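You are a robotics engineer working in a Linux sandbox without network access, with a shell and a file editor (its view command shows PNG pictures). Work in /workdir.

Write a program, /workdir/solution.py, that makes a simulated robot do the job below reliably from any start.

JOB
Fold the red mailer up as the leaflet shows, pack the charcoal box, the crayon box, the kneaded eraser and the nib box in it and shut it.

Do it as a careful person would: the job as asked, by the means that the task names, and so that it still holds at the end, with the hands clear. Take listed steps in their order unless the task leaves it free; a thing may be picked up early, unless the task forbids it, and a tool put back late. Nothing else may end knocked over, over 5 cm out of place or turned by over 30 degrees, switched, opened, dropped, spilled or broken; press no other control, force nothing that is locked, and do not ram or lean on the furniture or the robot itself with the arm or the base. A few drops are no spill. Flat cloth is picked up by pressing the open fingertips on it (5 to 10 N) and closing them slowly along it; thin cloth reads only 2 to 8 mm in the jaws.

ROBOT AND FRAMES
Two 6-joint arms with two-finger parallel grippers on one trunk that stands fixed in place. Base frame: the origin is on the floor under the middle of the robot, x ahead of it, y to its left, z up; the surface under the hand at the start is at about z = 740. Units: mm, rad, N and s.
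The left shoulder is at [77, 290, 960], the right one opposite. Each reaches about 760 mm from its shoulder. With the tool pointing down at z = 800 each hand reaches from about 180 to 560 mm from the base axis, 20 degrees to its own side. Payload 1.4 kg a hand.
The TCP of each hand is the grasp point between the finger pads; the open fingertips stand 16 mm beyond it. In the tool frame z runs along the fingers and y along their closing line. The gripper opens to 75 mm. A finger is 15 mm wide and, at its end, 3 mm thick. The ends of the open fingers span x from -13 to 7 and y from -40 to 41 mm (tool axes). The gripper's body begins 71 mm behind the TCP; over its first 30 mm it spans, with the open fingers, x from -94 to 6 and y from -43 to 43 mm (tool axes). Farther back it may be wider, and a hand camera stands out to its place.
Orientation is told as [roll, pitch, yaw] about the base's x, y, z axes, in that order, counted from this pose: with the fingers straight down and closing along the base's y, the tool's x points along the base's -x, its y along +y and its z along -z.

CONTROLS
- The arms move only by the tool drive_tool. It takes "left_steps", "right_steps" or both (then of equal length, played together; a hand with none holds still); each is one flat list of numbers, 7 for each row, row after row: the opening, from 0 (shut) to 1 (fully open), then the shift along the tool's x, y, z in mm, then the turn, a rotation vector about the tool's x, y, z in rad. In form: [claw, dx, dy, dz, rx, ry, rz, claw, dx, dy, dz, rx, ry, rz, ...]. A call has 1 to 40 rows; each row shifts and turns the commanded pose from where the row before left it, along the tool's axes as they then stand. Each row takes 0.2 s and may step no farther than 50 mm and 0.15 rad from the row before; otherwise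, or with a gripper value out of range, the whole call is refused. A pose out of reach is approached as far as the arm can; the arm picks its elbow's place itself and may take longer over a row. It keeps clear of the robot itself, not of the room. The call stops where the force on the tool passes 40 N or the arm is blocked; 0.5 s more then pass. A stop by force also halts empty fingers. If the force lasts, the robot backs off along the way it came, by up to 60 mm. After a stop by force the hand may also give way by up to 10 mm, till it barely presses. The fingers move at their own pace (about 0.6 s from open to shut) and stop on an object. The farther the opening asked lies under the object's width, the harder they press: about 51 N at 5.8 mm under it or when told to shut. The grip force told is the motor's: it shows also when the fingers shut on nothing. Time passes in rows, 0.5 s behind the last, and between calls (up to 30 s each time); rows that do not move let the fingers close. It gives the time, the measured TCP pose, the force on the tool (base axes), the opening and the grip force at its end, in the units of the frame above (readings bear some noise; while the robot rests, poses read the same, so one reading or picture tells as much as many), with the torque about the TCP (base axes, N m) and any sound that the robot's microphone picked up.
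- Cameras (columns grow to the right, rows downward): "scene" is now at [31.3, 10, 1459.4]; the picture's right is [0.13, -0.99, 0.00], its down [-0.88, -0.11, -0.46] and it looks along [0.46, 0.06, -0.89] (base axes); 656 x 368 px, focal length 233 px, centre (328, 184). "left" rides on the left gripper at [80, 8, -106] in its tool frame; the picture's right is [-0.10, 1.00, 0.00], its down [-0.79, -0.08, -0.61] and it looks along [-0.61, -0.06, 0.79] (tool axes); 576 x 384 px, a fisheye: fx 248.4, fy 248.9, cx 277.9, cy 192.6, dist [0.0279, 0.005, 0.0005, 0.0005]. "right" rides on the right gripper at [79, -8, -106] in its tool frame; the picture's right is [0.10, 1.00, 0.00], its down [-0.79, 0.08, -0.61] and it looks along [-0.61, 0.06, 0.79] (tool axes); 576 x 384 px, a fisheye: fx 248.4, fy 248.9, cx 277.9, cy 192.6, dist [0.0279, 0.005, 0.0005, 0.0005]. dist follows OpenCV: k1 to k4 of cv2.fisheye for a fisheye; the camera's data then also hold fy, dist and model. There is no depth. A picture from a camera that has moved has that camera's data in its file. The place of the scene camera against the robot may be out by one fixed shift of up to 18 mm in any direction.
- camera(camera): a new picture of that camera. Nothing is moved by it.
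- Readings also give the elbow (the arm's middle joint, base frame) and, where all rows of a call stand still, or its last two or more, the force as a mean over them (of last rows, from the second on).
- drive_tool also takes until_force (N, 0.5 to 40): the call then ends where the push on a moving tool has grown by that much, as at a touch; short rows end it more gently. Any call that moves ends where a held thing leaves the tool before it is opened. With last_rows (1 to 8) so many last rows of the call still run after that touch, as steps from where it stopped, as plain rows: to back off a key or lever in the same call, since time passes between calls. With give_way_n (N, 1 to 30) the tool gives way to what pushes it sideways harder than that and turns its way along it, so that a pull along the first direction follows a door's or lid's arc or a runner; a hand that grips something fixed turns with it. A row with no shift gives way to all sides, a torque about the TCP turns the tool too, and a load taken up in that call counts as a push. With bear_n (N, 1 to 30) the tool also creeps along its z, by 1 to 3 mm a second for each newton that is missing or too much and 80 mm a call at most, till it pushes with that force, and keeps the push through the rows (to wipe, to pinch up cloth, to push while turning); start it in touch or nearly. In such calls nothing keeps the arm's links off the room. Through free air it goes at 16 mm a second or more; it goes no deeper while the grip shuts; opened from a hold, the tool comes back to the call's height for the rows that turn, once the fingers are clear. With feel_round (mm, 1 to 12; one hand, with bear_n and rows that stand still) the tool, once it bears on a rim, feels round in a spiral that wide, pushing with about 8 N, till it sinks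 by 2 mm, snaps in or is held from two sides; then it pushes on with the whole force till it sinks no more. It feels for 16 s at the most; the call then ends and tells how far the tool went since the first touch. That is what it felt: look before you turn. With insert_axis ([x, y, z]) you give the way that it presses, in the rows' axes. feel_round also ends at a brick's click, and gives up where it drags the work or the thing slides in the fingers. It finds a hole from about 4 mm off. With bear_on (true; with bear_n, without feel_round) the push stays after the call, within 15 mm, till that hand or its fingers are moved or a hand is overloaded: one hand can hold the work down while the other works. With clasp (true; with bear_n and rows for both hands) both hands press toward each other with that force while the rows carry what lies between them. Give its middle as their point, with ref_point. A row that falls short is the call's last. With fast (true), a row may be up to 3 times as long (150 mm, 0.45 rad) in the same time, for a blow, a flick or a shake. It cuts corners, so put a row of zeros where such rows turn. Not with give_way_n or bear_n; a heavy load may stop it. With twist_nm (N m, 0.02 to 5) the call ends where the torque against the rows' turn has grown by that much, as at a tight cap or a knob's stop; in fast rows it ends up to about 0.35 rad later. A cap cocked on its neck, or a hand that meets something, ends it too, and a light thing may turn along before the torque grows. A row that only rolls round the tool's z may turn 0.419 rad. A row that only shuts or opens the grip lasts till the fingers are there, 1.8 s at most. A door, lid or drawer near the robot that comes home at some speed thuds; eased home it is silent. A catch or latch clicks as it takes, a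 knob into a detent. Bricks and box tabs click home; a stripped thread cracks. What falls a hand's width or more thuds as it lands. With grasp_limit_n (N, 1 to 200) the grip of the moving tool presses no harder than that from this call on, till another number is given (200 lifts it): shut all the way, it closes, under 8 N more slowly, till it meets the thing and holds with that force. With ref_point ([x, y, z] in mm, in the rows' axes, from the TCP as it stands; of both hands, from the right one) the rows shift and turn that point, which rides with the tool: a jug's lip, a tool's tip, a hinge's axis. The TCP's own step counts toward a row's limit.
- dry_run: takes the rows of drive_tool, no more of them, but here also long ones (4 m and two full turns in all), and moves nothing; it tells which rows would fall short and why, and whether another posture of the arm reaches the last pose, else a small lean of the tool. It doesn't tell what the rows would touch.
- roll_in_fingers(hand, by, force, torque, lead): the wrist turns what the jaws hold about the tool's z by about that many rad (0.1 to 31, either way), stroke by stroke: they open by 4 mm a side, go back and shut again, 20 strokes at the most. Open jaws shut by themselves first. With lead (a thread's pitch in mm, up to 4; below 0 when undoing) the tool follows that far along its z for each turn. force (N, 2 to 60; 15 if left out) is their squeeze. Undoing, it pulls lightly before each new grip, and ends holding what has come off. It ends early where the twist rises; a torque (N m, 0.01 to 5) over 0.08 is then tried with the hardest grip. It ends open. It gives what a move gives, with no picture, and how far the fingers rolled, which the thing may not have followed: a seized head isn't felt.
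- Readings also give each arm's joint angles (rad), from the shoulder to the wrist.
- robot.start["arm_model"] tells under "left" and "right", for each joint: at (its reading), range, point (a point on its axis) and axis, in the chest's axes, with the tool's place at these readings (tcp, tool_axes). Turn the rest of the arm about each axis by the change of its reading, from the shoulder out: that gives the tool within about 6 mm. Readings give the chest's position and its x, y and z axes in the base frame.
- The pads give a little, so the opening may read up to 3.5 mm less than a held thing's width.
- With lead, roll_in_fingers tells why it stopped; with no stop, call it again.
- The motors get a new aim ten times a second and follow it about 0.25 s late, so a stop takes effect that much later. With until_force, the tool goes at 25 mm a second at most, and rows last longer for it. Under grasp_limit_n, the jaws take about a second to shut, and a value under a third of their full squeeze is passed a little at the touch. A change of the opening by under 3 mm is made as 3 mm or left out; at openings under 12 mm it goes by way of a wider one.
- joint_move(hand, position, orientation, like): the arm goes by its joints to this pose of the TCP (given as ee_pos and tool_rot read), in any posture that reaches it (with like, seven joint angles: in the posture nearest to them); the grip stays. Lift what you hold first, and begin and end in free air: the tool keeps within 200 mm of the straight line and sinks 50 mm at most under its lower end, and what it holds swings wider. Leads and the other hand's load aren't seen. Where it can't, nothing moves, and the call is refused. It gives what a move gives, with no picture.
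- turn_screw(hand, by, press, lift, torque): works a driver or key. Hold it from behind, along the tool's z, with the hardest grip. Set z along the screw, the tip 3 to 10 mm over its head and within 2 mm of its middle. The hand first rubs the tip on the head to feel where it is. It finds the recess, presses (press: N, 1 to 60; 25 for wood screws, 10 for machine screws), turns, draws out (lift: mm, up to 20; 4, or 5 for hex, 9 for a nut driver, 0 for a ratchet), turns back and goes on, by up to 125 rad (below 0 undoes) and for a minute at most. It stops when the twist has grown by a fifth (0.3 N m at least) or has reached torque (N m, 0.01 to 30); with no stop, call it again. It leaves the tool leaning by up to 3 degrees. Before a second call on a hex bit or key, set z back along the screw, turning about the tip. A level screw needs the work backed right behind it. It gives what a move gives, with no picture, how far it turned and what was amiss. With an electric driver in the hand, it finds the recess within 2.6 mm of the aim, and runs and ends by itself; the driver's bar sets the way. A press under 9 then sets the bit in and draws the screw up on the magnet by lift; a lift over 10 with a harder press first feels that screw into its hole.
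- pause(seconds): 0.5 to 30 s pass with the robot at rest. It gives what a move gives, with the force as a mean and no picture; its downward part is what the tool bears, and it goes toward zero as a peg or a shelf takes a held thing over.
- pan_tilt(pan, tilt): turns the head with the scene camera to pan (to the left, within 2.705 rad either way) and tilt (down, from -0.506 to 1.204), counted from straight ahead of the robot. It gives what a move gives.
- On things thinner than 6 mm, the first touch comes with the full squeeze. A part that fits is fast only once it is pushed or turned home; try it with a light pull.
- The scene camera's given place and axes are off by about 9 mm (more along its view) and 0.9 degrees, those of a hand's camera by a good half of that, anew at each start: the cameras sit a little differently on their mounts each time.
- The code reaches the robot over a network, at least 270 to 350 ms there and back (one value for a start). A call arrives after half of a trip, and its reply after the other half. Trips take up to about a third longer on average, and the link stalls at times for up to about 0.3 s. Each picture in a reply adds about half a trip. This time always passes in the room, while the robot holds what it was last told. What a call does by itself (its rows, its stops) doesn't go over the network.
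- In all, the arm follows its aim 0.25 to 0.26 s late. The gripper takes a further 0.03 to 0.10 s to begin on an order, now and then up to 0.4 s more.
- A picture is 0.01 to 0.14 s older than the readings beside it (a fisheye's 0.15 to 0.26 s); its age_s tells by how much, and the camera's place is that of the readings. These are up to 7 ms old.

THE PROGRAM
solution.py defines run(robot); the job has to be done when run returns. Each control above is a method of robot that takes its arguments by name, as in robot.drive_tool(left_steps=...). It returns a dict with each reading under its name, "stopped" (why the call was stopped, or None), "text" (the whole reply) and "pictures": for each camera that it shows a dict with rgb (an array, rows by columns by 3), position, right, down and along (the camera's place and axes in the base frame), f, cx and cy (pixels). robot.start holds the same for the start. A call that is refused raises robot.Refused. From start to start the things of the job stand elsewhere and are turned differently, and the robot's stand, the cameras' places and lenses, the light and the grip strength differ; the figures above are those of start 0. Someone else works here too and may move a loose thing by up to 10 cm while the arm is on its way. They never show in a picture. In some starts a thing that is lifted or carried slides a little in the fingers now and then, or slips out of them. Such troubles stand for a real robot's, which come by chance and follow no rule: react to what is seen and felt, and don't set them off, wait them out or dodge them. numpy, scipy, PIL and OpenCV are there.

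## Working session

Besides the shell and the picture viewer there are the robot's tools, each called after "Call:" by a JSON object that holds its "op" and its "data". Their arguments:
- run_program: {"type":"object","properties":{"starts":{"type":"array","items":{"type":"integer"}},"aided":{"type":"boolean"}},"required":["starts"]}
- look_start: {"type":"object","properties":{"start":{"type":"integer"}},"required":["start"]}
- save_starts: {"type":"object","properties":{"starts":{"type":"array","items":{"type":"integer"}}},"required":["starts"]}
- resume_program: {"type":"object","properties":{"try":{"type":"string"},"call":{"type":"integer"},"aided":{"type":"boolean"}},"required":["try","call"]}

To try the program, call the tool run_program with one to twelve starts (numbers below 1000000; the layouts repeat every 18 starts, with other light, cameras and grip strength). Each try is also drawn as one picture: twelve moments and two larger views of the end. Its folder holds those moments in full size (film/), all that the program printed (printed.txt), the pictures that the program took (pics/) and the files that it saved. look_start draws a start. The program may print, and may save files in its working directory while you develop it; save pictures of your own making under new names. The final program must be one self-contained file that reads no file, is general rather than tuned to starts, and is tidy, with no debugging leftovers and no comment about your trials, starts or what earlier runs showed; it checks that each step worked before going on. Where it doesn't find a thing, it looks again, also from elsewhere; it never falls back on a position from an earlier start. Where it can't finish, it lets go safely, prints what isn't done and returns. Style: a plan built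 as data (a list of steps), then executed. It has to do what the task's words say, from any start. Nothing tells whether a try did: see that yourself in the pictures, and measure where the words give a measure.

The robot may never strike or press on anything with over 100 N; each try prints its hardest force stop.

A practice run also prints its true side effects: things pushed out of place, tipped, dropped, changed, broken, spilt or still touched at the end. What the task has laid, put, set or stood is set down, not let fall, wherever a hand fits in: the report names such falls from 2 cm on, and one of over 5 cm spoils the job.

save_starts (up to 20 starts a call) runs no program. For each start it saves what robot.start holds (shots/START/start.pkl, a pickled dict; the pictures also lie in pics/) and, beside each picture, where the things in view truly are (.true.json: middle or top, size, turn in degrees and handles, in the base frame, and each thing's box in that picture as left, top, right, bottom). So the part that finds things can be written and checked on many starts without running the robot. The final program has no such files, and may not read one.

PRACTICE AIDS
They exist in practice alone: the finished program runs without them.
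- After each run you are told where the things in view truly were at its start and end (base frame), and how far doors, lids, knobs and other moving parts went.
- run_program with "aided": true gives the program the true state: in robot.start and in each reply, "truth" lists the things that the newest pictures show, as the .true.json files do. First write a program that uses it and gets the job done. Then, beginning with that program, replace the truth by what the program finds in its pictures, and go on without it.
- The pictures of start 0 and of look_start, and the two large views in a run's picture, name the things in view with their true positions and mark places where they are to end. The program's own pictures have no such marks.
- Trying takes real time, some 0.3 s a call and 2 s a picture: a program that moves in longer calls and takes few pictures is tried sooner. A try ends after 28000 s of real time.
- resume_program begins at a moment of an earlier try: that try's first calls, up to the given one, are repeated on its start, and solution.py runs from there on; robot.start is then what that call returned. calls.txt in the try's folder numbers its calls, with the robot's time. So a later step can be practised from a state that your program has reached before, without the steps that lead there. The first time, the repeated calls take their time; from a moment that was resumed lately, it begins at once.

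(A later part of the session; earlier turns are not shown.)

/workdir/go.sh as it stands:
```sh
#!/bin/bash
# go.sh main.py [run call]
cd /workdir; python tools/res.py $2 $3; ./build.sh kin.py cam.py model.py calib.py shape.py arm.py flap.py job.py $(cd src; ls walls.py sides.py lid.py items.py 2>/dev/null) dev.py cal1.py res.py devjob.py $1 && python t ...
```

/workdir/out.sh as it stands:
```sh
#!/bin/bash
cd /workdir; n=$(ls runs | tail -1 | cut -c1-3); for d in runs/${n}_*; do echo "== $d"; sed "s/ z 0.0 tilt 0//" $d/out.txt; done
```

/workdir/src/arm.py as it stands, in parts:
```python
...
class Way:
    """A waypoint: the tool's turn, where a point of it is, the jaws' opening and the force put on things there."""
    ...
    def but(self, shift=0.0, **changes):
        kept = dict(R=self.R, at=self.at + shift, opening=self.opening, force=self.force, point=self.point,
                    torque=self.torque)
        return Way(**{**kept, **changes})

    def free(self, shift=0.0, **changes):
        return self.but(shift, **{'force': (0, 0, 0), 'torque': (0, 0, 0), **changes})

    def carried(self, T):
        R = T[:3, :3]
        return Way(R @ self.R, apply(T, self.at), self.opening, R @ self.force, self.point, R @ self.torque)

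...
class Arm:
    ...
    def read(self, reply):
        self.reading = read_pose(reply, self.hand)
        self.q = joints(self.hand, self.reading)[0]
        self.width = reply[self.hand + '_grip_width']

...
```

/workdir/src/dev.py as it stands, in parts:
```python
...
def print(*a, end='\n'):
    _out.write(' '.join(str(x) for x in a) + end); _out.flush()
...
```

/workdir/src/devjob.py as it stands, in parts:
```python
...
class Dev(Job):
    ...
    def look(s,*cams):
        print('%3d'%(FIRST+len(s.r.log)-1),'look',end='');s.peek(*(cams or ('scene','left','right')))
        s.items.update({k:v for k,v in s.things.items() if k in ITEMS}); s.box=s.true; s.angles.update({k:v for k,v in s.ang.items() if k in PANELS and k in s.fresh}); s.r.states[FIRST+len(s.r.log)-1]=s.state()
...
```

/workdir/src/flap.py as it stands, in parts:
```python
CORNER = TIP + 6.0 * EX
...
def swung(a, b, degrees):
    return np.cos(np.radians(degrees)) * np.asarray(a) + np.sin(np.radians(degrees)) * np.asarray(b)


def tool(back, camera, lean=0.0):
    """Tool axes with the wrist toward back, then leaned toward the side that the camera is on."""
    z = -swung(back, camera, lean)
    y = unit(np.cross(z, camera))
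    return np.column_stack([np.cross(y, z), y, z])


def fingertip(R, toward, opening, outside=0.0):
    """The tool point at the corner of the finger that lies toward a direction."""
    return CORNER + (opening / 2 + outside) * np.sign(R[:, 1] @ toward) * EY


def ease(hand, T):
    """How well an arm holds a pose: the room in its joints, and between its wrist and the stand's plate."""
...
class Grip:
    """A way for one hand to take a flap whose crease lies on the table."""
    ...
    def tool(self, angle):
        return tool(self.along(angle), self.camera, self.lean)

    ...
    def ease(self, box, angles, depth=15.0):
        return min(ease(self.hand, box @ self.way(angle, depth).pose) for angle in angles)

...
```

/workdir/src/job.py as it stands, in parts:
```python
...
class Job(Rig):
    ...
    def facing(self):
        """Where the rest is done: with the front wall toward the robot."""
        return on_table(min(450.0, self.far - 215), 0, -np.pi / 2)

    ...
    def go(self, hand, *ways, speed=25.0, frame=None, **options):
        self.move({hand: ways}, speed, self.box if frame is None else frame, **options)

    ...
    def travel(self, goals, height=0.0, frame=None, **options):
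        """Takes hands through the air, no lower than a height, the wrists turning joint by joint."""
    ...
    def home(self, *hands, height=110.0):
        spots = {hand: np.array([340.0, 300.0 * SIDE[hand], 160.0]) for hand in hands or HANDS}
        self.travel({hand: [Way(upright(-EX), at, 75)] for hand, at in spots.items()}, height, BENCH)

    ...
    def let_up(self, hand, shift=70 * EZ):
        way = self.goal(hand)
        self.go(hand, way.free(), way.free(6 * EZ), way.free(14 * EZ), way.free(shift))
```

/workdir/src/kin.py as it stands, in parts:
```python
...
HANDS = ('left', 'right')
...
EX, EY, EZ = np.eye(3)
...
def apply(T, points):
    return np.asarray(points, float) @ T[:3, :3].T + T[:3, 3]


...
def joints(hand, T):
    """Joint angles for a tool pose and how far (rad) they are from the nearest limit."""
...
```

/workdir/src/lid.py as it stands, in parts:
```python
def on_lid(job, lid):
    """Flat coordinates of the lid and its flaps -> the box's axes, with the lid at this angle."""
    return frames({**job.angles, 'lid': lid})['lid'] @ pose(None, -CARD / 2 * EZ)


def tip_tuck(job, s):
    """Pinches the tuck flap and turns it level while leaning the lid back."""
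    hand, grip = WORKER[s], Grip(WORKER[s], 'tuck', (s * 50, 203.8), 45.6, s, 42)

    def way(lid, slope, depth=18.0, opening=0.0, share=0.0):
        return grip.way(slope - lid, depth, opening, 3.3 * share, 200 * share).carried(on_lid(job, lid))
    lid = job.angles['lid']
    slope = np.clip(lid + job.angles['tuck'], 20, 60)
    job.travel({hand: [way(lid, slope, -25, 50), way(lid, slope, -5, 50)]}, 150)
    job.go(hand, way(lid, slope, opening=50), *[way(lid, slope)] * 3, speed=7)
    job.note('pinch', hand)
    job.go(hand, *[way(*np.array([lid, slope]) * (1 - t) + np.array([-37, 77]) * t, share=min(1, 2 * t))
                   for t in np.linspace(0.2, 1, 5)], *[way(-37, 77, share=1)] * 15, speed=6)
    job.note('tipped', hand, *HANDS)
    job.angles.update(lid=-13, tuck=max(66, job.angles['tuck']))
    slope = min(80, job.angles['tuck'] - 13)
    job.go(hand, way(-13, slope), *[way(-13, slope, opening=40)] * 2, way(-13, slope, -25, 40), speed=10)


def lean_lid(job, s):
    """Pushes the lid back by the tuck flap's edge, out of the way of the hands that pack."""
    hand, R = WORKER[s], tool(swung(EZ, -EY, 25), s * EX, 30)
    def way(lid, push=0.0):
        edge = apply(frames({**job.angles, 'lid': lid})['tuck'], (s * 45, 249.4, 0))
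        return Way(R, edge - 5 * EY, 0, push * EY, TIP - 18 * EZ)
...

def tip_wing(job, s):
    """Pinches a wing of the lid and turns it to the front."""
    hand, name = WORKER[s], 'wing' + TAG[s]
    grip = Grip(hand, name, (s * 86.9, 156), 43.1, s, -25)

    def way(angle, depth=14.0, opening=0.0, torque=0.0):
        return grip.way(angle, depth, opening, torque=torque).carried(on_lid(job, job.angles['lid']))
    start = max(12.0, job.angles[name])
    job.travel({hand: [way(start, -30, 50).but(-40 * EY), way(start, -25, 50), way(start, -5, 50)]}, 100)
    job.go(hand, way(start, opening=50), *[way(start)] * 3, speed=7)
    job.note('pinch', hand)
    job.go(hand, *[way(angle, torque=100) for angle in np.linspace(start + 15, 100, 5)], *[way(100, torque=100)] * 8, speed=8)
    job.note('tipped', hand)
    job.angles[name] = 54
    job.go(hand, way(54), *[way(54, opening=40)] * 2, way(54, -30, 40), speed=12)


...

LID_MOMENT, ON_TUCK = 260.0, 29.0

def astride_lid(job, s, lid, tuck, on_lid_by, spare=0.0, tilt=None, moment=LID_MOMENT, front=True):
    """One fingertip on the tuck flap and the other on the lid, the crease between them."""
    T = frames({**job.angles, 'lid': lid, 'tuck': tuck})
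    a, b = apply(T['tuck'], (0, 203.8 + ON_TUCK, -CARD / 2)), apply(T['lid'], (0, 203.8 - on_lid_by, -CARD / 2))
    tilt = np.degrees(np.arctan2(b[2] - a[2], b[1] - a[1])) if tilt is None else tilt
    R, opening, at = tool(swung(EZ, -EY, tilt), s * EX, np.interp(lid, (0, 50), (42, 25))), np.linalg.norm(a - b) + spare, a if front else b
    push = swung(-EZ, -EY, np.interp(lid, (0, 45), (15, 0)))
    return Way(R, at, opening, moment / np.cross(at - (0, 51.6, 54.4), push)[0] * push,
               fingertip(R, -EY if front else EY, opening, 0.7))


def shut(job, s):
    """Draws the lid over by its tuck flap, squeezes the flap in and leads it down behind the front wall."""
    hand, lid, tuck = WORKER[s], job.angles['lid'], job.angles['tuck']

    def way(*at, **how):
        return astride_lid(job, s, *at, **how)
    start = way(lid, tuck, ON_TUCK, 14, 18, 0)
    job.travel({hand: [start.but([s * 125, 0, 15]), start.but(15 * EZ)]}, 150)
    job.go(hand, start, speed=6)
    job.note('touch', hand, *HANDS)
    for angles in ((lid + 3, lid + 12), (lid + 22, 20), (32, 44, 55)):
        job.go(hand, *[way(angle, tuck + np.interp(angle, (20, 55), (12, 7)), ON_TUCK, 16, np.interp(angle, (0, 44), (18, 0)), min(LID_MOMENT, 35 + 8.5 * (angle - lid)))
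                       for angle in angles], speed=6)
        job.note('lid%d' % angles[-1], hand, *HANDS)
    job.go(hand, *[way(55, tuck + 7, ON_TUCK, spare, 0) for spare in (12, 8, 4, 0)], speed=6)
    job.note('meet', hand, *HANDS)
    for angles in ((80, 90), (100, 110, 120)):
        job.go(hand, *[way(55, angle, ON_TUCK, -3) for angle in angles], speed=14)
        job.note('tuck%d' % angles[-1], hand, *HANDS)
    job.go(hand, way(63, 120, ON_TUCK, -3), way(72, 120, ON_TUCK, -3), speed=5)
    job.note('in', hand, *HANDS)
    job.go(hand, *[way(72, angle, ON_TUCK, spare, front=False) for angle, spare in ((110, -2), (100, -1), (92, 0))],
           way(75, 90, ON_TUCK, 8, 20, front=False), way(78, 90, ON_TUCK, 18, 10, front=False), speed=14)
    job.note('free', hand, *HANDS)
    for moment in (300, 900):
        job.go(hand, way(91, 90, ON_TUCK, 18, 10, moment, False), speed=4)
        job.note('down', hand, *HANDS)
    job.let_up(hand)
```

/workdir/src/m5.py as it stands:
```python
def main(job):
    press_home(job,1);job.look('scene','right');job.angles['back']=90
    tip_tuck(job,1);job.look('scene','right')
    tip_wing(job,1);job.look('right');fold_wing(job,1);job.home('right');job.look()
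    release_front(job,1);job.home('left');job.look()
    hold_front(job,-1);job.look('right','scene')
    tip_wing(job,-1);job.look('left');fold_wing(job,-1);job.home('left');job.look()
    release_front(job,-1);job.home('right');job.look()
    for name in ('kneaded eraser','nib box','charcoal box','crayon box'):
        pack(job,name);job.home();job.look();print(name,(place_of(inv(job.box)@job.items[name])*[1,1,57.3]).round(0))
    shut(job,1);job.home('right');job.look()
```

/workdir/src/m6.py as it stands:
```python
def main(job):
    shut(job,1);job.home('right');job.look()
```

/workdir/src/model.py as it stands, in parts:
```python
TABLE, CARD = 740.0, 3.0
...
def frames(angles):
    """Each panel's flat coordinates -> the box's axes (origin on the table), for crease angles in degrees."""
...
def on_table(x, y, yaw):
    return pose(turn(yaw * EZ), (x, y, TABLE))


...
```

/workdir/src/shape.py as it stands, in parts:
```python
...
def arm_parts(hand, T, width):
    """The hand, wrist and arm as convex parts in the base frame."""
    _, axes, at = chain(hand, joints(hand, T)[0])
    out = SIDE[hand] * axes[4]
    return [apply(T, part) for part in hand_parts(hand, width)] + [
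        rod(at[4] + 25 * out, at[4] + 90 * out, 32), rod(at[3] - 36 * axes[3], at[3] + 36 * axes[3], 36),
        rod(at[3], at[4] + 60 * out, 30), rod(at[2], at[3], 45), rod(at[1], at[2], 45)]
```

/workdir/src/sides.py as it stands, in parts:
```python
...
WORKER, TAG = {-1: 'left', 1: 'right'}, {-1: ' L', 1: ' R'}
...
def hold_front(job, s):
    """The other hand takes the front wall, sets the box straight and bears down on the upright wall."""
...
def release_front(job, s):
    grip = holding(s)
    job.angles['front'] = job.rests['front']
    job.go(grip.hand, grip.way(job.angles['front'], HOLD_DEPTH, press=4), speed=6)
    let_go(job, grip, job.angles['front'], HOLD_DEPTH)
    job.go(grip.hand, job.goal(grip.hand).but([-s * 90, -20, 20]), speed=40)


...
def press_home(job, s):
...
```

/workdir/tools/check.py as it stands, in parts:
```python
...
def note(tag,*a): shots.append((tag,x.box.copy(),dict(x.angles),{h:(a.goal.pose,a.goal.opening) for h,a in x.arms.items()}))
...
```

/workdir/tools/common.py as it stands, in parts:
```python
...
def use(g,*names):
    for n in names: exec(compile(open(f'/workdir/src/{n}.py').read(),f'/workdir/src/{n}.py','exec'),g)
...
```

View /workdir/pics/t.png

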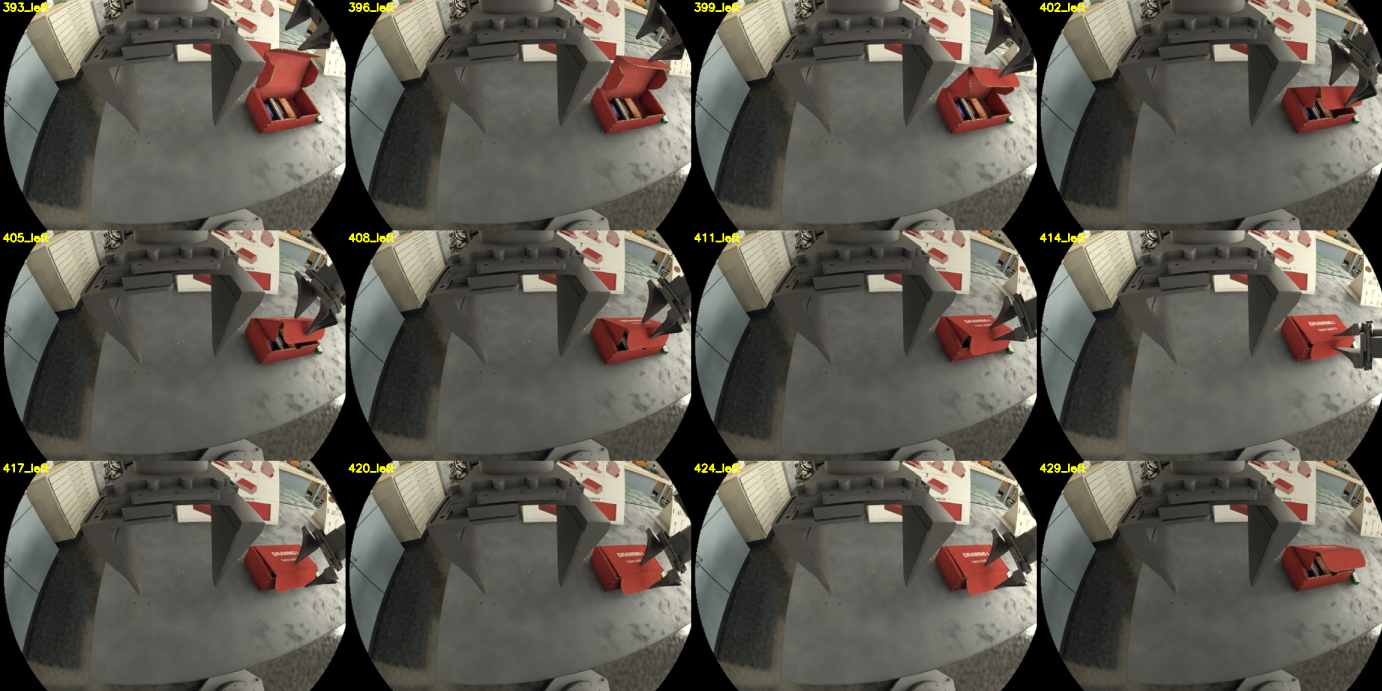

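```bash
cd /workdir && cat tools/env.py | head -20; cat > /tmp/a.py <<'E'
import sys;sys.path.insert(0,'/workdir/tools')
from common import *
use(globals(),'kin','cam','model','calib','shape','arm','flap','job')
for X in (385,450):
  box=on_table(X,0,-np.pi/2)
  for cam,lean in ((1,20),(1,42),(1,55),(-1,-25),(-1,0)):
    print(X,cam,lean,end=': ')
    g=Grip('right','tuck',(50,203.8),45.6,cam,lean)
    for lid,slope in ((0,20),(-30,50),(-55,75),(-55,85),(-45,95),(-35,105),(0,80),(10,85)):
        w=g.way(slope-lid,18).carried(box@frames({'back':90,'lid':lid})['lid'])
        q,r=joints('right',w.pose);P=np.vstack(arm_parts('right',w.pose,3))
        print('(%d,%d) %.2f z%d'%(lid,slope,ease('right',w.pose),P[:,2].min()-740),end='  ')
    print()
E
python /tmp/a.py
```

```text
import sys;sys.path.insert(0,'/workdir/tools')
from view import *
import builtins
os.chdir('/tmp');g={};exec(compile(open('/workdir/solution.py').read(),'/workdir/solution.py','exec'),g);g['print']=builtins.print
globals().update({k:v for k,v in g.items() if not k.startswith('__')});job=Dev(Mock(g,1));job.mock=True
np.set_printoptions(precision=2,suppress=True,linewidth=200)
385 1 20: (0,20) 0.62 z177  (-30,50) 0.87 z155  (-55,75) 0.33 z95  (-55,85) -0.04 z77  (-45,95) -0.34 z64  (-35,105) -0.61 z25  (0,80) 0.08 z127  (10,85) -0.24 z117  
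385 1 42: (0,20) 0.87 z177  (-30,50) 0.68 z155  (-55,75) 0.13 z91  (-55,85) -0.17 z76  (-45,95) -0.43 z68  (-35,105) -0.65 z35  (0,80) -0.07 z124  (10,85) -0.33 z115  
385 1 55: (0,20) 0.78 z169  (-30,50) 0.65 z148  (-55,75) 0.09 z87  (-55,85) -0.18 z75  (-45,95) -0.40 z68  (-35,105) -0.61 z43  (0,80) -0.14 z122  (10,85) -0.39 z114  
385 -1 -25: (0,20) 0.10 z173  (-30,50) 0.22 z140  (-55,75) 0.17 z83  (-55,85) -0.15 z74  (-45,95) -0.43 z69  (-35,105) -0.67 z39  (0,80) -0.06 z119  (10,85) -0.35 z113  
385 -1 0: (0,20) -0.08 z178  (-30,50) 0.03 z155  (-55,75) 0.28 z96  (-55,85) -0.08 z78  (-45,95) -0.45 z63  (-35,105) -0.76 z22  (0,80) 0.12 z128  (10,85) -0.22 z117  
450 1 20: (0,20) 0.38 z177  (-30,50) 0.85 z155  (-55,75) 0.46 z95  (-55,85) 0.13 z77  (-45,95) -0.16 z65  (-35,105) -0.41 z26  (0,80) 0.26 z127  (10,85) 0.02 z117  
450 1 42: (0,20) 0.60 z177  (-30,50) 0.78 z155  (-55,75) 0.31 z91  (-55,85) 0.03 z76  (-45,95) -0.21 z68  (-35,105) -0.43 z35  (0,80) 0.09 z124  (10,85) -0.13 z115  
450 1 55: (0,20) 0.70 z169  (-30,50) 0.76 z148  (-55,75) 0.29 z87  (-55,85) 0.04 z75  (-45,95) -0.18 z68  (-35,105) -0.38 z43  (0,80) 0.06 z122  (10,85) -0.15 z114  
450 -1 -25: (0,20) 0.16 z173  (-30,50) 0.26 z140  (-55,75) 0.36 z83  (-55,85) 0.07 z74  (-45,95) -0.20 z69  (-35,105) -0.43 z39  (0,80) 0.12 z119  (10,85) -0.12 z113  
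450 -1 0: (0,20) 0.01 z178  (-30,50) 0.11 z155  (-55,75) 0.32 z96  (-55,85) 0.10 z78  (-45,95) -0.23 z64  (-35,105) -0.52 z24  (0,80) 0.27 z128  (10,85) -0.01 z117  
```

```bash
cd /workdir && python - <<'E'
s=open('src/lid.py').read()
i=s.index('def tip_tuck');j=s.index('def tip_wing')
s=s[:i]+'''def tip_tuck(job, s):
    """Pinches the tuck flap and folds it far over by laying the lid back under it."""
    hand, grip = WORKER[s], Grip(WORKER[s], 'tuck', (s * 40, 203.8), 45.6, s, 30)

    def way(lid, slope, depth=22.0, opening=0.0, share=0.0):
        return grip.way(slope - lid, depth, opening, 5 * share, 270 * share).carried(on_lid(job, lid))
    lid = job.angles['lid']
    slope = np.clip(lid + job.angles['tuck'], 20, 60)
    job.travel({hand: [way(lid, slope, -25, 50), way(lid, slope, -5, 50)]}, 150)
    job.go(hand, way(lid, slope, opening=50), *[way(lid, slope)] * 3, speed=7)
    job.note('pinch', hand)
    job.go(hand, *[way(*np.array([lid, slope]) * (1 - t) + np.array([-68, 75]) * t, share=min(1, 3 * t))
                   for t in np.linspace(0.1, 1, 8)], *[way(-68, 75, share=1)] * 15, speed=7)
    job.note('tipped', hand, *HANDS)
    job.go(hand, way(-50, 66, share=0.4), way(-30, 55), way(-8, 70), speed=8)
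    job.note('back', hand, *HANDS)
    job.angles.update(lid=-27, tuck=80)
    job.go(hand, way(-27, 53), *[way(-27, 53, opening=40)] * 2, way(-27, 53, -25, 40), speed=10)


'''+s[j:]
s=s.replace("np.interp(lid, (0, 45), (15, 0))","np.interp(lid, (-30, 0, 45), (32, 20, 0))").replace("np.interp(lid, (0, 50), (42, 25))","np.interp(lid, (0, 44), (42, 0))").replace("260.0, 29.0","260.0, 31.0")
s=s.replace("for angles in ((lid + 3, lid + 12), (lid + 22, 20), (32, 44, 55)):","for angles in ((lid + 3, lid + 12, 0), (10, 20), (32, 44)):")
s=s.replace("np.interp(angle, (20, 55), (12, 7))","np.interp(angle, (lid, 10, 44), (5, 17, 10))")
s=s.replace("way(55, tuck + 7, ON_TUCK, spare, 0)","way(44, tuck + 10, ON_TUCK, spare, 0)")
s=s.replace("""    for angles in ((80, 90), (100, 110, 120)):
        job.go(hand, *[way(55, angle, ON_TUCK, -3) for angle in angles], speed=14)""","""    for angles in ((98,), (107, 115, 123)):
        job.go(hand, *[way(44 + (angle - 90) / 4, angle, ON_TUCK, -2) for angle in angles], speed=14)""")
s=s.replace("way(63, 120, ON_TUCK, -3), way(72, 120, ON_TUCK, -3)","way(63, 123, ON_TUCK, -2), way(72, 123, ON_TUCK, -2)")
open('src/lid.py','w').write(s)
open('src/m6.py','w').write('''def main(job):
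    hold_front(job,1);job.look('left');tip_tuck(job,1);job.home('right');release_front(job,1);job.home('left');job.look()
    shut(job,1);job.home('right');job.look()
''')
E
./go.sh m6.py 65 329
```

```text
6 LID right row 6/9 10 f+2 tuck tip_tuck
7 LID right row 12/31 0 f-3 lid tip_tuck
7 tip_tuck:798 ['right'] arms 10 body body stand 99 upper low 72 body room 0.46 far -166
8 LID right row 0/15 0 f-3 lid tip_tuck
8 tip_tuck:801 ['right'] arms 12 body body stand 99 upper low 80 body room 0.52 far -170
9 LID right row 3/13 10 f-2 tuck tip_tuck
17 LID right row 2/3 15 f+2 tuck shut
19 LID right row 6/7 14 f-2 tuck shut
call 20 the right hand cannot reach [414.  -0. 851.] {'left': array([-0.  ,  0.23,  1.83,  1.09,  1.54, -0.  ]), 'right': array([ 0.7 ,  1.05,  0.66,  1.39,  1.53, -0.85])} ['main:1264', 'shut:867', 'go:637', 'move:1235']
```

```bash
cd /workdir && python - <<'E'
s=open('src/lid.py').read()
s=s.replace("(s * 40, 203.8), 45.6, s, 30)","(s * 50, 203.8), 45.6, s, 38)").replace("(0, 44), (42, 0)","(0, 44), (42, 8)")
s=s.replace("(0, 203.8 + ON_TUCK","(s * 22, 203.8 + ON_TUCK").replace("(0, 203.8 - on_lid_by","(s * 22, 203.8 - on_lid_by")
open('src/lid.py','w').write(s)
E
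./go.sh m6.py 65 329 | grep -v LID
```

```text
ok 29 calls 84 s
```

Call:
{"op": "resume_program", "data": {"try": "065_start1", "call": 329, "aided": true}}

```text
start 1: the program ran to its end; ended at 864 s after 63 calls; force stops 0; side effects: none; picture: runs/068_start1/film.png
truly, at the start (base frame, mm): red mailer middle [377.0, 3.0, 741.0], turned -87.0 degrees; charcoal box middle [542.0, 316.0, 748.0], turned -117.0 degrees; red mailer inside top [381.0, 3.0, 743.0], turned -87.0 degrees; crayon box middle [357.0, -305.0, 748.0], turned -44.0 degrees; kneaded eraser middle [378.0, 283.0, 748.0], turned 107.0 degrees; nib box middle [585.0, -254.0, 748.0], turned 97.0 degrees; red mailer right front ear middle [306.0, -118.0, 741.0], turned to -0.0 degrees (shut 90.0, open 0.0); red mailer left front ear middle [295.0, 117.0, 741.0], turned to -0.0 degrees (shut 90.0, open 0.0); red mailer left wall top middle [370.0, 158.0, 741.0], turned to -0.0 degrees (shut 90.0, open 0.0); red mailer left inner wall middle [368.0, 187.0, 741.0], turned to 0.0 degrees (shut 90.0, open 0.0); red mailer left outer wall middle [371.0, 128.0, 741.0], turned to -0.0 degrees (shut 90.0, open 0.0); red mailer right outer wall middle [383.0, -122.0, 741.0], turned to -0.0 degrees (shut 90.0, open 0.0); red mailer right wall top middle [384.0, -152.0, 741.0], turned to -0.0 degrees (shut 90.0, open 0.0); red mailer right inner wall middle [386.0, -180.0, 741.0], turned to 0.0 degrees (shut 90.0, open 0.0); red mailer front wall middle [299.0, -1.0, 741.0], turned to 0.0 degrees (shut 90.0, open 0.0); red mailer left back ear middle [448.0, 124.0, 741.0], turned to 0.0 degrees (shut 90.0, open 0.0)
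truly, at the end (base frame, mm): red mailer middle [380.0, -3.0, 741.0], turned -95.0 degrees; charcoal box middle [386.0, 14.0, 751.0], turned 174.0 degrees; red mailer inside top [384.0, -4.0, 743.0], turned -95.0 degrees; crayon box middle [388.0, -29.0, 751.0], turned -5.0 degrees; kneaded eraser middle [392.0, 57.0, 751.0], turned 174.0 degrees; nib box middle [413.0, -161.0, 748.0], turned -18.0 degrees; red mailer right lid wing middle [399.0, -96.0, 843.0], turned to 78.8 degrees (shut 90.0, open 0.0); red mailer right wall top middle [372.0, -98.0, 794.0], turned to 94.2 degrees (shut 90.0, open 0.0); red mailer left lid wing middle [415.0, 80.0, 843.0], turned to 91.2 degrees (shut 90.0, open 0.0); red mailer left wall top middle [389.0, 91.0, 795.0], turned to 82.9 degrees (shut 90.0, open 0.0); red mailer right outer wall middle [371.0, -102.0, 768.0], turned to 89.5 degrees (shut 90.0, open 0.0); red mailer left outer wall middle [389.0, 95.0, 768.0], turned to 89.5 degrees (shut 90.0, open 0.0); red mailer right inner wall middle [372.0, -94.0, 768.0], turned to 85.0 degrees (shut 90.0, open 0.0); red mailer left inner wall middle [389.0, 88.0, 770.0], turned to 96.2 degrees (shut 90.0, open 0.0); red mailer tuck flap middle [399.0, -5.0, 895.0], turned to 81.9 degrees (shut 90.0, open 0.0); red mailer lid middle [426.0, -8.0, 844.0], turned to 4.3 degrees (shut 90.0, open 0.0)
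truly, parts that move: red mailer right front ear turns from 90 (shut) to 0 (open) degrees: -0 at the start, -0 to 89.4 on the way, 89.4 at the end; red mailer left front ear turns from 90 (shut) to 0 (open) degrees: -0 at the start, -0 to 89.4 on the way, 89.4 at the end; red mailer left wall top turns from 90 (shut) to 0 (open) degrees: -0 at the start, -0 to 82.9 on the way, 82.9 at the end; red mailer left inner wall turns from 90 (shut) to 0 (open) degrees: 0 at the start, 0 to 96.2 on the way, 96.2 at the end; red mailer left outer wall turns from 90 (shut) to 0 (open) degrees: -0 at the start, -0 to 89.5 on the way, 89.5 at the end; red mailer right outer wall turns from 90 (shut) to 0 (open) degrees: -0 at the start, -0 to 89.5 on the way, 89.5 at the end; red mailer right wall top turns from 90 (shut) to 0 (open) degrees: -0 at the start, -0 to 94.2 on the way, 94.2 at the end; red mailer right inner wall turns from 90 (shut) to 0 (open) degrees: 0 at the start, 0 to 85.4 on the way, 85 at the end
```

```bash
cd /workdir && ./out.sh; python tools/mont.py last 4 0.5 : left
```

```text
== runs/068_start1
333 look  | box [-1. -2. -0.] {}
336 pinch r [ 45.3  55.8 164.6] goal [ 50.   55.5 166.7] F [ 0.8 -1.6  1.1] w 2.2  | box [ 0.  0. -0.] {}
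338 tipped r [ 45.6 125.4 100.9] goal [ 50.  121.9  97. ] F [ 1.4 -1.7 -3. ] w 1.9  | box [ 0.  0. -0.] {'tuck': 141.6, 'lid': -62.2, 'back': 86.4, 'wing R': 79.1}
341 back r [ 43.9  45.8 160.3] goal [ 50.   44.9 160.9] F [ 0.9 -2.6  1.2] w 1.9  | box [ 0.  0. -0.] z 1.0 tilt 0 {'tuck': 79.6, 'lid': -11.1, 'back': 91.1}
350 look  | box [ 0. -1. -0.] {}
355 touch r [ 13.4  72.9 161.8] goal [ 22.   74.4 162.3] F [ 1.2 -0.6  2.1] w 62.9  | box [ 0.  0. -0.] {'tuck': 82.1, 'lid': -26.5}
358 lid0 r [ 16.1   6.4 138.5] goal [ 22.   22.2 153.3] F [ 2.5 -1.3  1.1] w 59.9  | box [ 0.  0. -0.] {'tuck': 112.3, 'lid': 4.0}
361 lid20 r [ 21.8 -17.3 121.6] goal [ 22.   -9.6 136.4] F [ 0.3 -0.6  0.4] w 59.9  | box [ 0. -5. -1.] {'tuck': 81.9}
364 lid44 r [ 15.9 -35.4  96.1] goal [ 22.  -39.5 106.2] F [ 0.3 -0.8 -2.1] w 62.9  | box [ -3. -21.  -2.] {}
367 meet r [ 16.1 -35.8  94.7] goal [ 22.  -39.5 106.2] F [ 0.4 -0.9 -6.6] w 46.2  | box [ -3. -40.  -3.] {'lid': -1.5}
370 tuck98 r [ 15.4 -36.7  91.3] goal [ 22.  -38.2 100.1] F [ 0.4 -0.4 -4.8] w 42.2  | box [ -3. -47.  -0.] {'tuck': 84.9}
373 tuck123 r [ 16.2 -30.7  82.6] goal [ 22.  -30.1  85.3] F [ 0.1  1.3 -6.9] w 41.4  | box [ -2. -48.  -0.] {'tuck': 91.5, 'lid': 10.8}
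376 in r [ 12.7 -27.   73.2] goal [ 22.  -35.7  55.7] F [ -0.8   3.9 -10. ] w 41.4  | box [ -6. -44.  -0.] {'tuck': 97.0, 'lid': 29.2}
379 free r [16.9 -2.4 76.5] goal [ 22.  -14.2  70.8] F [ 0.1  0.3 -8.7] w 64.4  | box [ -6. -48.  -0.] {'tuck': 89.7, 'lid': 12.0}
382 down r [15.4 -1.6 78.3] goal [ 22.  -16.2  55.4] F [ -0.9   2.2 -12.8] w 64.4  | box [ -6. -48.  -0.] z 1.0 tilt 0 {}
385 down r [16.  -0.7 78.8] goal [ 22.  -16.2  55.4] F [ -0.8   1.6 -19.5] w 64.4  | box [ -6. -48.  -0.] z 1.0 tilt 0 {}
389 look  | box [ -1. -62.  -4.] {'tuck': 81.9, 'lid': 4.3}
16
```

View /workdir/pics/t.png

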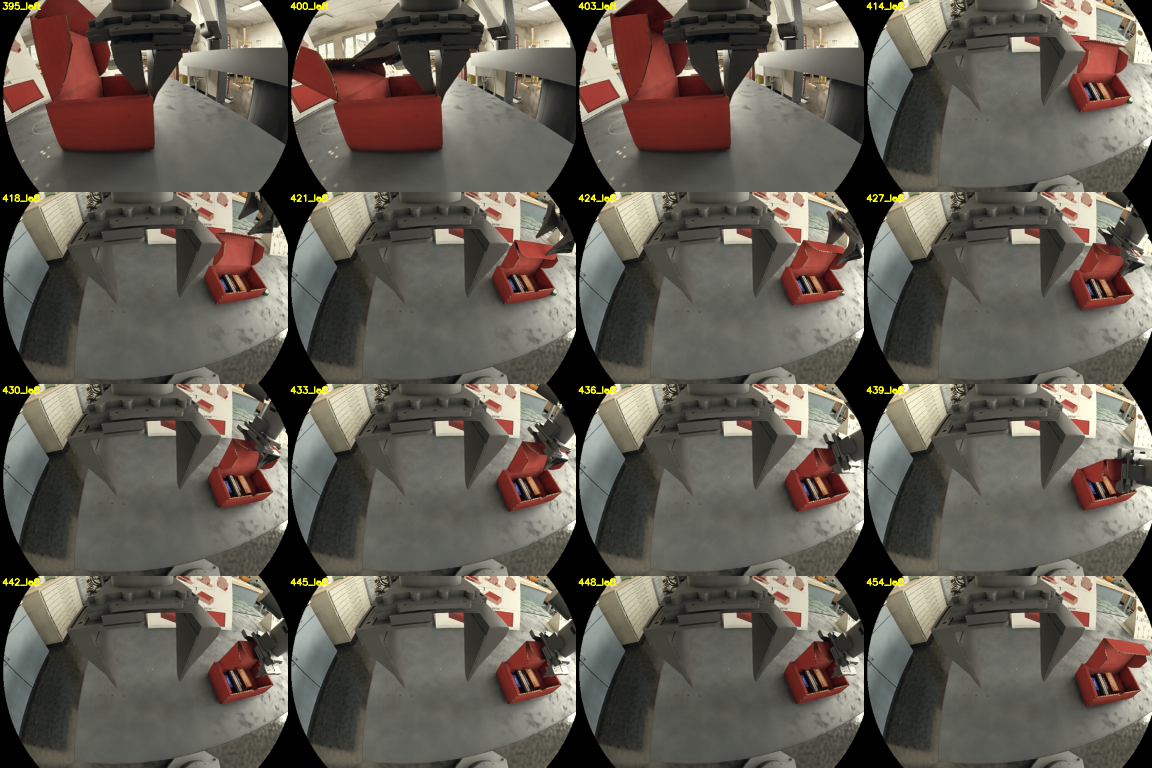

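```bash
cd /workdir && python - <<'E'
s=open('src/lid.py').read()
i=s.index('LID_MOMENT')
s=s[:i]+'''HINGE, ASTRIDE = np.array([0.0, 51.6, 54.4]), 31.0


def push_on_lid(job, lid, at, slant, extra=0.0):
    """The force, slanted from straight down toward the front, that holds the lid at an angle."""
    bent, push = lid - job.angles['lid'], swung(-EZ, -EY, slant)
    return (np.interp(bent, (0, 3, 28), (0, 55, 250)) + extra) / np.cross(at - HINGE, push)[0] * push


def lower_lid(job, s):
    """Draws the lid half over with a fingertip that bears on the tuck flap, next to its crease."""
    hand, rest = WORKER[s], job.angles['lid']

    def way(lid):
        T = frames({**job.angles, 'lid': lid, 'tuck': job.angles['tuck'] + min(10, 0.4 * (lid - rest))})['tuck']
        at = apply(T, (s * 10, 203.8 + 13, -CARD / 2))
        R = tool(swung(EZ, -EY, np.interp(lid, (-30, 50), (5, 25))), s * EX, 35)
        return Way(R, at, 0, push_on_lid(job, lid, at, np.interp(lid, (-30, 0, 35, 55), (38, 16, -17, -25))), CORNER)
    job.travel({hand: [way(rest).but([s * 130, 0, 25]), way(rest).but(25 * EZ)]}, 150)
    job.go(hand, way(rest).but(-EZ), speed=6)
    job.note('touch', hand, *HANDS)
    for angles in ((rest + 3, rest + 12, 0), (12, 25), (38, 52)):
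        job.go(hand, *[way(angle) for angle in angles], speed=6)
        job.note('lid%d' % angles[-1], hand, *HANDS)
    job.go(hand, way(40).but(force=0.5 * way(40).force), way(27).free(), way(20).free(25 * EZ), speed=8)
    job.angles['lid'] = 25


def shut(job, s):
    """With a fingertip on each side of the crease, squeezes the tuck flap in and leads it down behind the front wall."""
    hand, rest, tuck = WORKER[s], job.angles['lid'], job.angles['tuck']

    def way(lid, tuck, spare=0.0, tilt=None, extra=0.0):
        T = frames({**job.angles, 'lid': lid, 'tuck': tuck})
        a, b = [apply(T[name], (s * 15, 203.8 + y, -CARD / 2)) for name, y in (('tuck', ASTRIDE), ('lid', -ASTRIDE))]
        slope = np.degrees(np.arctan2(b[2] - a[2], b[1] - a[1]))
        R, opening = tool(swung(EZ, -EY, max(-8, slope) if tilt is None else tilt), s * EX, 10), np.linalg.norm(a - b) + spare
        at, toward = (a, -EY) if lid < 40 else (b, EY)
        return Way(R, at, opening, push_on_lid(job, lid, (a + b) / 2 if tilt is None else b, 0, extra),
                   fingertip(R, toward, opening, 0.7))
    job.travel({hand: [way(rest, tuck, 9).but(25 * EZ)]})
    job.go(hand, way(rest, tuck, 9), way(38, tuck + 3, 4), way(48, tuck + 4), speed=6)
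    job.note('meet', hand, *HANDS)
    for angles in ((92, 100), (108, 116, 123)):
        job.go(hand, *[way(48 + (angle - 84) / 8, angle, -2) for angle in angles], speed=14)
        job.note('tuck%d' % angles[-1], hand, *HANDS)
    job.go(hand, way(63, 123, -2), way(72, 123, -2), speed=5)
    job.note('in', hand, *HANDS)
    job.go(hand, way(72, 112, -2), way(72, 102, -1), way(72, 92), way(75, 90, 8, 20), way(78, 90, 18, 10), speed=14)
    job.note('free', hand, *HANDS)
    for extra in (60, 700):
        job.go(hand, way(91, 90, 18, 10, extra), speed=4)
        job.note('down', hand, *HANDS)
    job.let_up(hand)
'''
open('src/lid.py','w').write(s)
s=open('src/job.py').read()
s=s.replace("min(450.0, self.far - 215)","min(415.0, self.far - 195)")
open('src/job.py','w').write(s)
s=open('src/m5.py').read()
s=s.replace("    shut(job,1)","    lower_lid(job,1);job.look();shut(job,1)")
open('src/m5.py','w').write(s)
open('src/m7.py','w').write(s.replace("    press_home(job,1)","    job.home('right');release_front(job,1);job.home();job.box=job.facing();hold_front(job,1);press_home(job,1)"))
E
./go.sh m7.py 58 196 >/dev/null; FAR=600 python tools/check.py | grep -v "LID.*\(shut\|lower\|tip_tuck\)"; echo; ./go.sh m5.py 58 196 | grep -v LID
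```

```text
12 LID right row 15/36 11 f+3 tuck press_home
12 press_home:1023 ['right'] arms 65 f-4 body stand 17 cam low 85 f-2 room 0.81 far -187
21 LID right row 21/28 2 f+2 tuck tip_wing
22 LID right row 0/17 4 f+2 tuck tip_wing
24 LID right row 12/37 0 f-2 wing R fold_wing
25 LID right row 0/15 0 f-2 wing R fold_wing
38 LID left row 21/28 2 f-2 tuck tip_wing
39 LID left row 0/17 4 f-2 tuck tip_wing
41 LID left row 12/37 0 f-2 wing L fold_wing
42 LID left row 0/15 0 f-2 wing L fold_wing
56 pack:766/pick:732 ['right'] arms 99 upper upper stand 99 upper low 77 f-2 room 0.37 far -6
57 pack:766/pick:737 ['right'] arms 99 upper upper stand 99 upper low 32 f-2 room 0.56 far -6
call 83 the right hand cannot reach [414.  -9. 900.] {'left': array([-0.  ,  0.23,  1.83,  1.09,  1.54, -0.  ]), 'right': array([ 0.65,  0.85,  0.86,  1.42,  1.34, -0.88])} ['main:1284', 'shut:882', 'travel:655', 'move:1247']

call 72 the right hand cannot reach [424.  -9. 900.] {'left': array([-0.  ,  0.23,  1.83,  1.09,  1.54, -0.  ]), 'right': array([ 0.64,  0.9 ,  0.76,  1.47,  1.34, -0.9 ])} ['main:1284', 'shut:882', 'travel:655', 'move:1247']
```

```bash
cd /workdir && python - <<'E'
s=open('src/lid.py').read()
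s=s.replace("max(-8, slope)","max(np.interp(lid, (25, 45), (10, -2)), slope)")
s=s.replace("way(-27, 53, -25, 40), speed=10)","way(-27, 53, -25, 40),\n           way(-27, 53, -25, 40).but([s * 90, 0, -10]), speed=14)")
open('src/lid.py','w').write(s)
E
./go.sh m7.py 58 196 >/dev/null; FAR=600 python tools/check.py | grep -v "LID.*\(shut\|lower\|tip_tuck\)"; echo; ./go.sh m7.py 58 196 | grep -v LID
```

```text
12 LID right row 15/36 11 f+3 tuck press_home
12 press_home:1024 ['right'] arms 65 f-4 body stand 17 cam low 85 f-2 room 0.81 far -187
21 LID right row 21/28 2 f+2 tuck tip_wing
22 LID right row 0/17 4 f+2 tuck tip_wing
24 LID right row 12/37 0 f-2 wing R fold_wing
25 LID right row 0/15 0 f-2 wing R fold_wing
38 LID left row 21/28 2 f-2 tuck tip_wing
39 LID left row 0/17 4 f-2 tuck tip_wing
41 LID left row 12/37 0 f-2 wing L fold_wing
42 LID left row 0/15 0 f-2 wing L fold_wing
56 pack:766/pick:732 ['right'] arms 99 upper upper stand 99 upper low 77 f-2 room 0.37 far -6
57 pack:766/pick:737 ['right'] arms 99 upper upper stand 99 upper low 32 f-2 room 0.56 far -6
ok 92 calls 292 s

ok 92 calls 292 s
```

```bash
cd /workdir && grep -n "NAMES\|def closest" -A3 tools/view.py tools/mock.py | head -50; grep -n "pinch\|wing r\|wing l" runs/065*/out.txt | cut -c1-220
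```

```text
tools/mock.py:4:NAMES=['f-0','f-1','f-2','f-3','f-4','f+0','f+1','f+2','f+3','f+4','body','block','cyl','stick','cam','m5','m4','l4','fore','upper']
tools/mock.py-5-def cdist(A,B,cut=40):
tools/mock.py-6-    g=np.maximum(np.maximum(A.min(0)-B.max(0),B.min(0)-A.max(0)),0)
tools/mock.py-7-    if np.linalg.norm(g)>cut: return np.linalg.norm(g)
--
tools/mock.py:10:def closest(PA,PB,cut=40):
tools/mock.py-11-    best=(cut,-1,-1)
tools/mock.py-12-    la=np.array([p.min(0) for p in PA]);ha=np.array([p.max(0) for p in PA]);lb=np.array([p.min(0) for p in PB]);hb=np.array([p.max(0) for p in PB])
tools/mock.py-13-    g=np.linalg.norm(np.maximum(np.maximum(la[:,None]-hb[None],lb[None]-ha[:,None]),0),axis=2)
3:203 pinch r [ 51.4  42.5 176.3] goal [ 50.   42.5 179.6] F [-0.1  0.1 -0.3] w 2.2  | box [ 0.  0. -0.] z 1.0 tilt 0 {'tuck': 19.0}
6:212 pinch r [117.2  54.8 102. ] goal [115.4  57.4 106. ] F [-0.4 -0.1 -0.3] w 2.2  | box [ 0.  0. -0.] z 1.0 tilt 0 {'wing R': 12.2}
9:219 wing r [ 61.6  59.8 101.8] goal [ 56.9  58.1 102.2] F [-2.9  5.  -2.1] w 0.0  | box [ 0.  0. -0.] z 0.0 tilt 0 {'lid': -18.8, 'wing R': 156.9}
13:242 pinch l [-116.1   53.6   99.3] goal [-115.4   57.   106. ] F [-0.7 -0.9  0.6] w 2.2  | box [-1. -1. -0.] z 1.0 tilt 0 {'wing L': 12.6}
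16:249 wing l [-62.3  59.9 102. ] goal [-56.9  57.7 102.2] F [ 2.4  3.9 -1.6] w 0.0  | box [ 0.  1. -0.] z 0.0 tilt 0 {'lid': -18.0, 'wing L': 156.5}
```

```bash
cd /workdir && sed -i "s/(s \* 86.9, 156), 43.1, s, -25)/(s * 86.9, 156), 43.1, s, -10)/" src/lid.py; ./go.sh m7.py 58 196 >/dev/null; FAR=600 python tools/check.py | grep -v "LID.*\(shut\|lower\|tip_tuck\)"
```

```text
12 LID right row 15/36 11 f+3 tuck press_home
12 press_home:1024 ['right'] arms 65 f-4 body stand 17 cam low 85 f-2 room 0.81 far -187
21 LID right row 21/28 15 f+2 tuck tip_wing
24 LID right row 12/37 0 f-2 wing R fold_wing
25 LID right row 0/15 0 f-2 wing R fold_wing
38 LID left row 21/28 15 f-2 tuck tip_wing
41 LID left row 12/37 0 f-2 wing L fold_wing
42 LID left row 0/15 0 f-2 wing L fold_wing
56 pack:766/pick:732 ['right'] arms 99 upper upper stand 99 upper low 77 f-2 room 0.37 far -6
57 pack:766/pick:737 ['right'] arms 99 upper upper stand 99 upper low 32 f-2 room 0.56 far -6
ok 92 calls 292 s
```

Call:
{"op": "resume_program", "data": {"try": "058_start1", "call": 196, "aided": true}}

```text
start 1: the program ran to its end; ended at 503 s after 8 calls; force stops 0; side effects: none; picture: runs/069_start1/film.png
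truly, at the start (base frame, mm): red mailer middle [377.0, 3.0, 741.0], turned -87.0 degrees; charcoal box middle [542.0, 316.0, 748.0], turned -117.0 degrees; red mailer inside top [381.0, 3.0, 743.0], turned -87.0 degrees; crayon box middle [357.0, -305.0, 748.0], turned -44.0 degrees; kneaded eraser middle [378.0, 283.0, 748.0], turned 107.0 degrees; nib box middle [585.0, -254.0, 748.0], turned 97.0 degrees; red mailer right front ear middle [306.0, -118.0, 741.0], turned to -0.0 degrees (shut 90.0, open 0.0); red mailer left front ear middle [295.0, 117.0, 741.0], turned to -0.0 degrees (shut 90.0, open 0.0); red mailer left wall top middle [370.0, 158.0, 741.0], turned to -0.0 degrees (shut 90.0, open 0.0); red mailer left inner wall middle [368.0, 187.0, 741.0], turned to 0.0 degrees (shut 90.0, open 0.0); red mailer left outer wall middle [371.0, 128.0, 741.0], turned to -0.0 degrees (shut 90.0, open 0.0); red mailer right outer wall middle [383.0, -122.0, 741.0], turned to -0.0 degrees (shut 90.0, open 0.0); red mailer right wall top middle [384.0, -152.0, 741.0], turned to -0.0 degrees (shut 90.0, open 0.0); red mailer right inner wall middle [386.0, -180.0, 741.0], turned to 0.0 degrees (shut 90.0, open 0.0); red mailer front wall middle [299.0, -1.0, 741.0], turned to 0.0 degrees (shut 90.0, open 0.0); red mailer left back ear middle [448.0, 124.0, 741.0], turned to 0.0 degrees (shut 90.0, open 0.0)
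truly, at the end (base frame, mm): red mailer middle [444.0, -5.0, 741.0], turned -90.0 degrees; charcoal box middle [542.0, 316.0, 748.0], turned -117.0 degrees; red mailer inside top [448.0, -5.0, 743.0], turned -90.0 degrees; crayon box middle [347.0, -384.0, 748.0], turned 0.0 degrees; kneaded eraser middle [375.0, 294.0, 748.0], turned 179.0 degrees; nib box middle [546.0, -372.0, 748.0], turned 30.0 degrees; red mailer front wall middle [393.0, -6.0, 768.0], turned to 89.7 degrees (shut 90.0, open 0.0); red mailer left inner wall middle [444.0, 86.0, 770.0], turned to 96.2 degrees (shut 90.0, open 0.0); red mailer left wall top middle [444.0, 90.0, 795.0], turned to 82.9 degrees (shut 90.0, open 0.0); red mailer left outer wall middle [444.0, 93.0, 768.0], turned to 89.5 degrees (shut 90.0, open 0.0); red mailer back wall middle [496.0, -5.0, 768.0], turned to 89.3 degrees (shut 90.0, open 0.0); red mailer left lid wing middle [496.0, 101.0, 845.0], turned to 1.2 degrees (shut 90.0, open 0.0); red mailer lid middle [497.0, -5.0, 844.0], turned to -0.3 degrees (shut 90.0, open 0.0); red mailer right inner wall middle [445.0, -97.0, 770.0], turned to 99.1 degrees (shut 90.0, open 0.0); red mailer right wall top middle [445.0, -100.0, 795.0], turned to 80.0 degrees (shut 90.0, open 0.0); red mailer right outer wall middle [445.0, -104.0, 768.0], turned to 89.5 degrees (shut 90.0, open 0.0)
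truly, parts that move: red mailer right front ear turns from 90 (shut) to 0 (open) degrees: -0 at the start, -0 to 89.4 on the way, 89.4 at the end; red mailer left front ear turns from 90 (shut) to 0 (open) degrees: -0 at the start, -0 to -0 on the way, -0 at the end; red mailer left wall top turns from 90 (shut) to 0 (open) degrees: -0 at the start, -0 to 82.9 on the way, 82.9 at the end; red mailer left inner wall turns from 90 (shut) to 0 (open) degrees: 0 at the start, 0 to 96.2 on the way, 96.2 at the end; red mailer left outer wall turns from 90 (shut) to 0 (open) degrees: -0 at the start, -0 to 89.5 on the way, 89.5 at the end; red mailer right outer wall turns from 90 (shut) to 0 (open) degrees: -0 at the start, -0 to 89.5 on the way, 89.5 at the end; red mailer right wall top turns from 90 (shut) to 0 (open) degrees: -0 at the start, -0 to 80 on the way, 80 at the end; red mailer right inner wall turns from 90 (shut) to 0 (open) degrees: 0 at the start, 0 to 99.1 on the way, 99.1 at the end
```

```bash
cd /workdir && ./out.sh | cut -c1-200; python tools/mont.py last 4 0.5 -12: left
```

```text
== runs/069_start1
ost recent call last):
  File "solution.py", line 1271, in run
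    try: main(Dev(robot))
         ~~~~^^^^^^^^^^^^
  File "solution.py", line 1276, in main
    job.home('right');release_front(job,1);job.home();job.box=job.facing();hold_front(job,1);press_home(job,1);job.look('scene','right');job.angles['back']=90
                                                                           ~~~~~~~~~~^^^^^^^
  File "solution.py", line 935, in hold_front
    carry(job, grip, slide(job.box, job.facing(), 1.0))
    ~~~~~^^^^^^^^^^^^^^^^^^^^^^^^^^^^^^^^^^^^^^^^^^^^^^
  File "solution.py", line 910, in carry
    raise Trouble('the front wall was missed')
<run_path>.Trouble: the front wall was missed
Traceback (most recent call last):
  File "/workdir/tools/mont.py", line 27, in <module>
    mont(ims,cols,sc=sc); print(len(fs))
    ~~~~^^^^^^^^^^^^^^^^
  File "/workdir/tools/mont.py", line 8, in mont
    H=max(i.shape[0] for i in ims);W=max(i.shape[1] for i in ims)
ValueError: max() iterable argument is empty
```

View /workdir/pics/t.png

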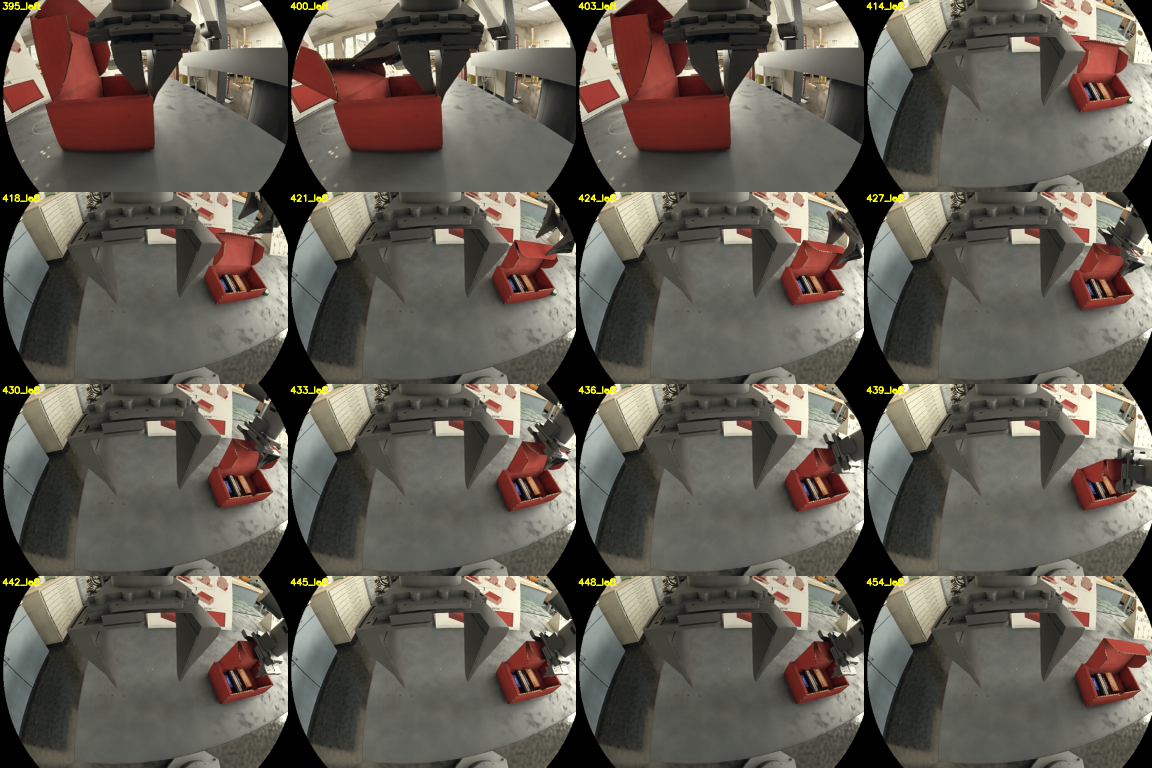

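```bash
cd /workdir && sed -i "s/    press_home(job,1);job.look/    press_home(job,1);job.home('right');release_front(job,1);job.home('left');job.look();hold_front(job,1);job.look/" src/m5.py; ./go.sh m5.py 58 196 | grep -v LID
```

```text
ok 91 calls 281 s
```

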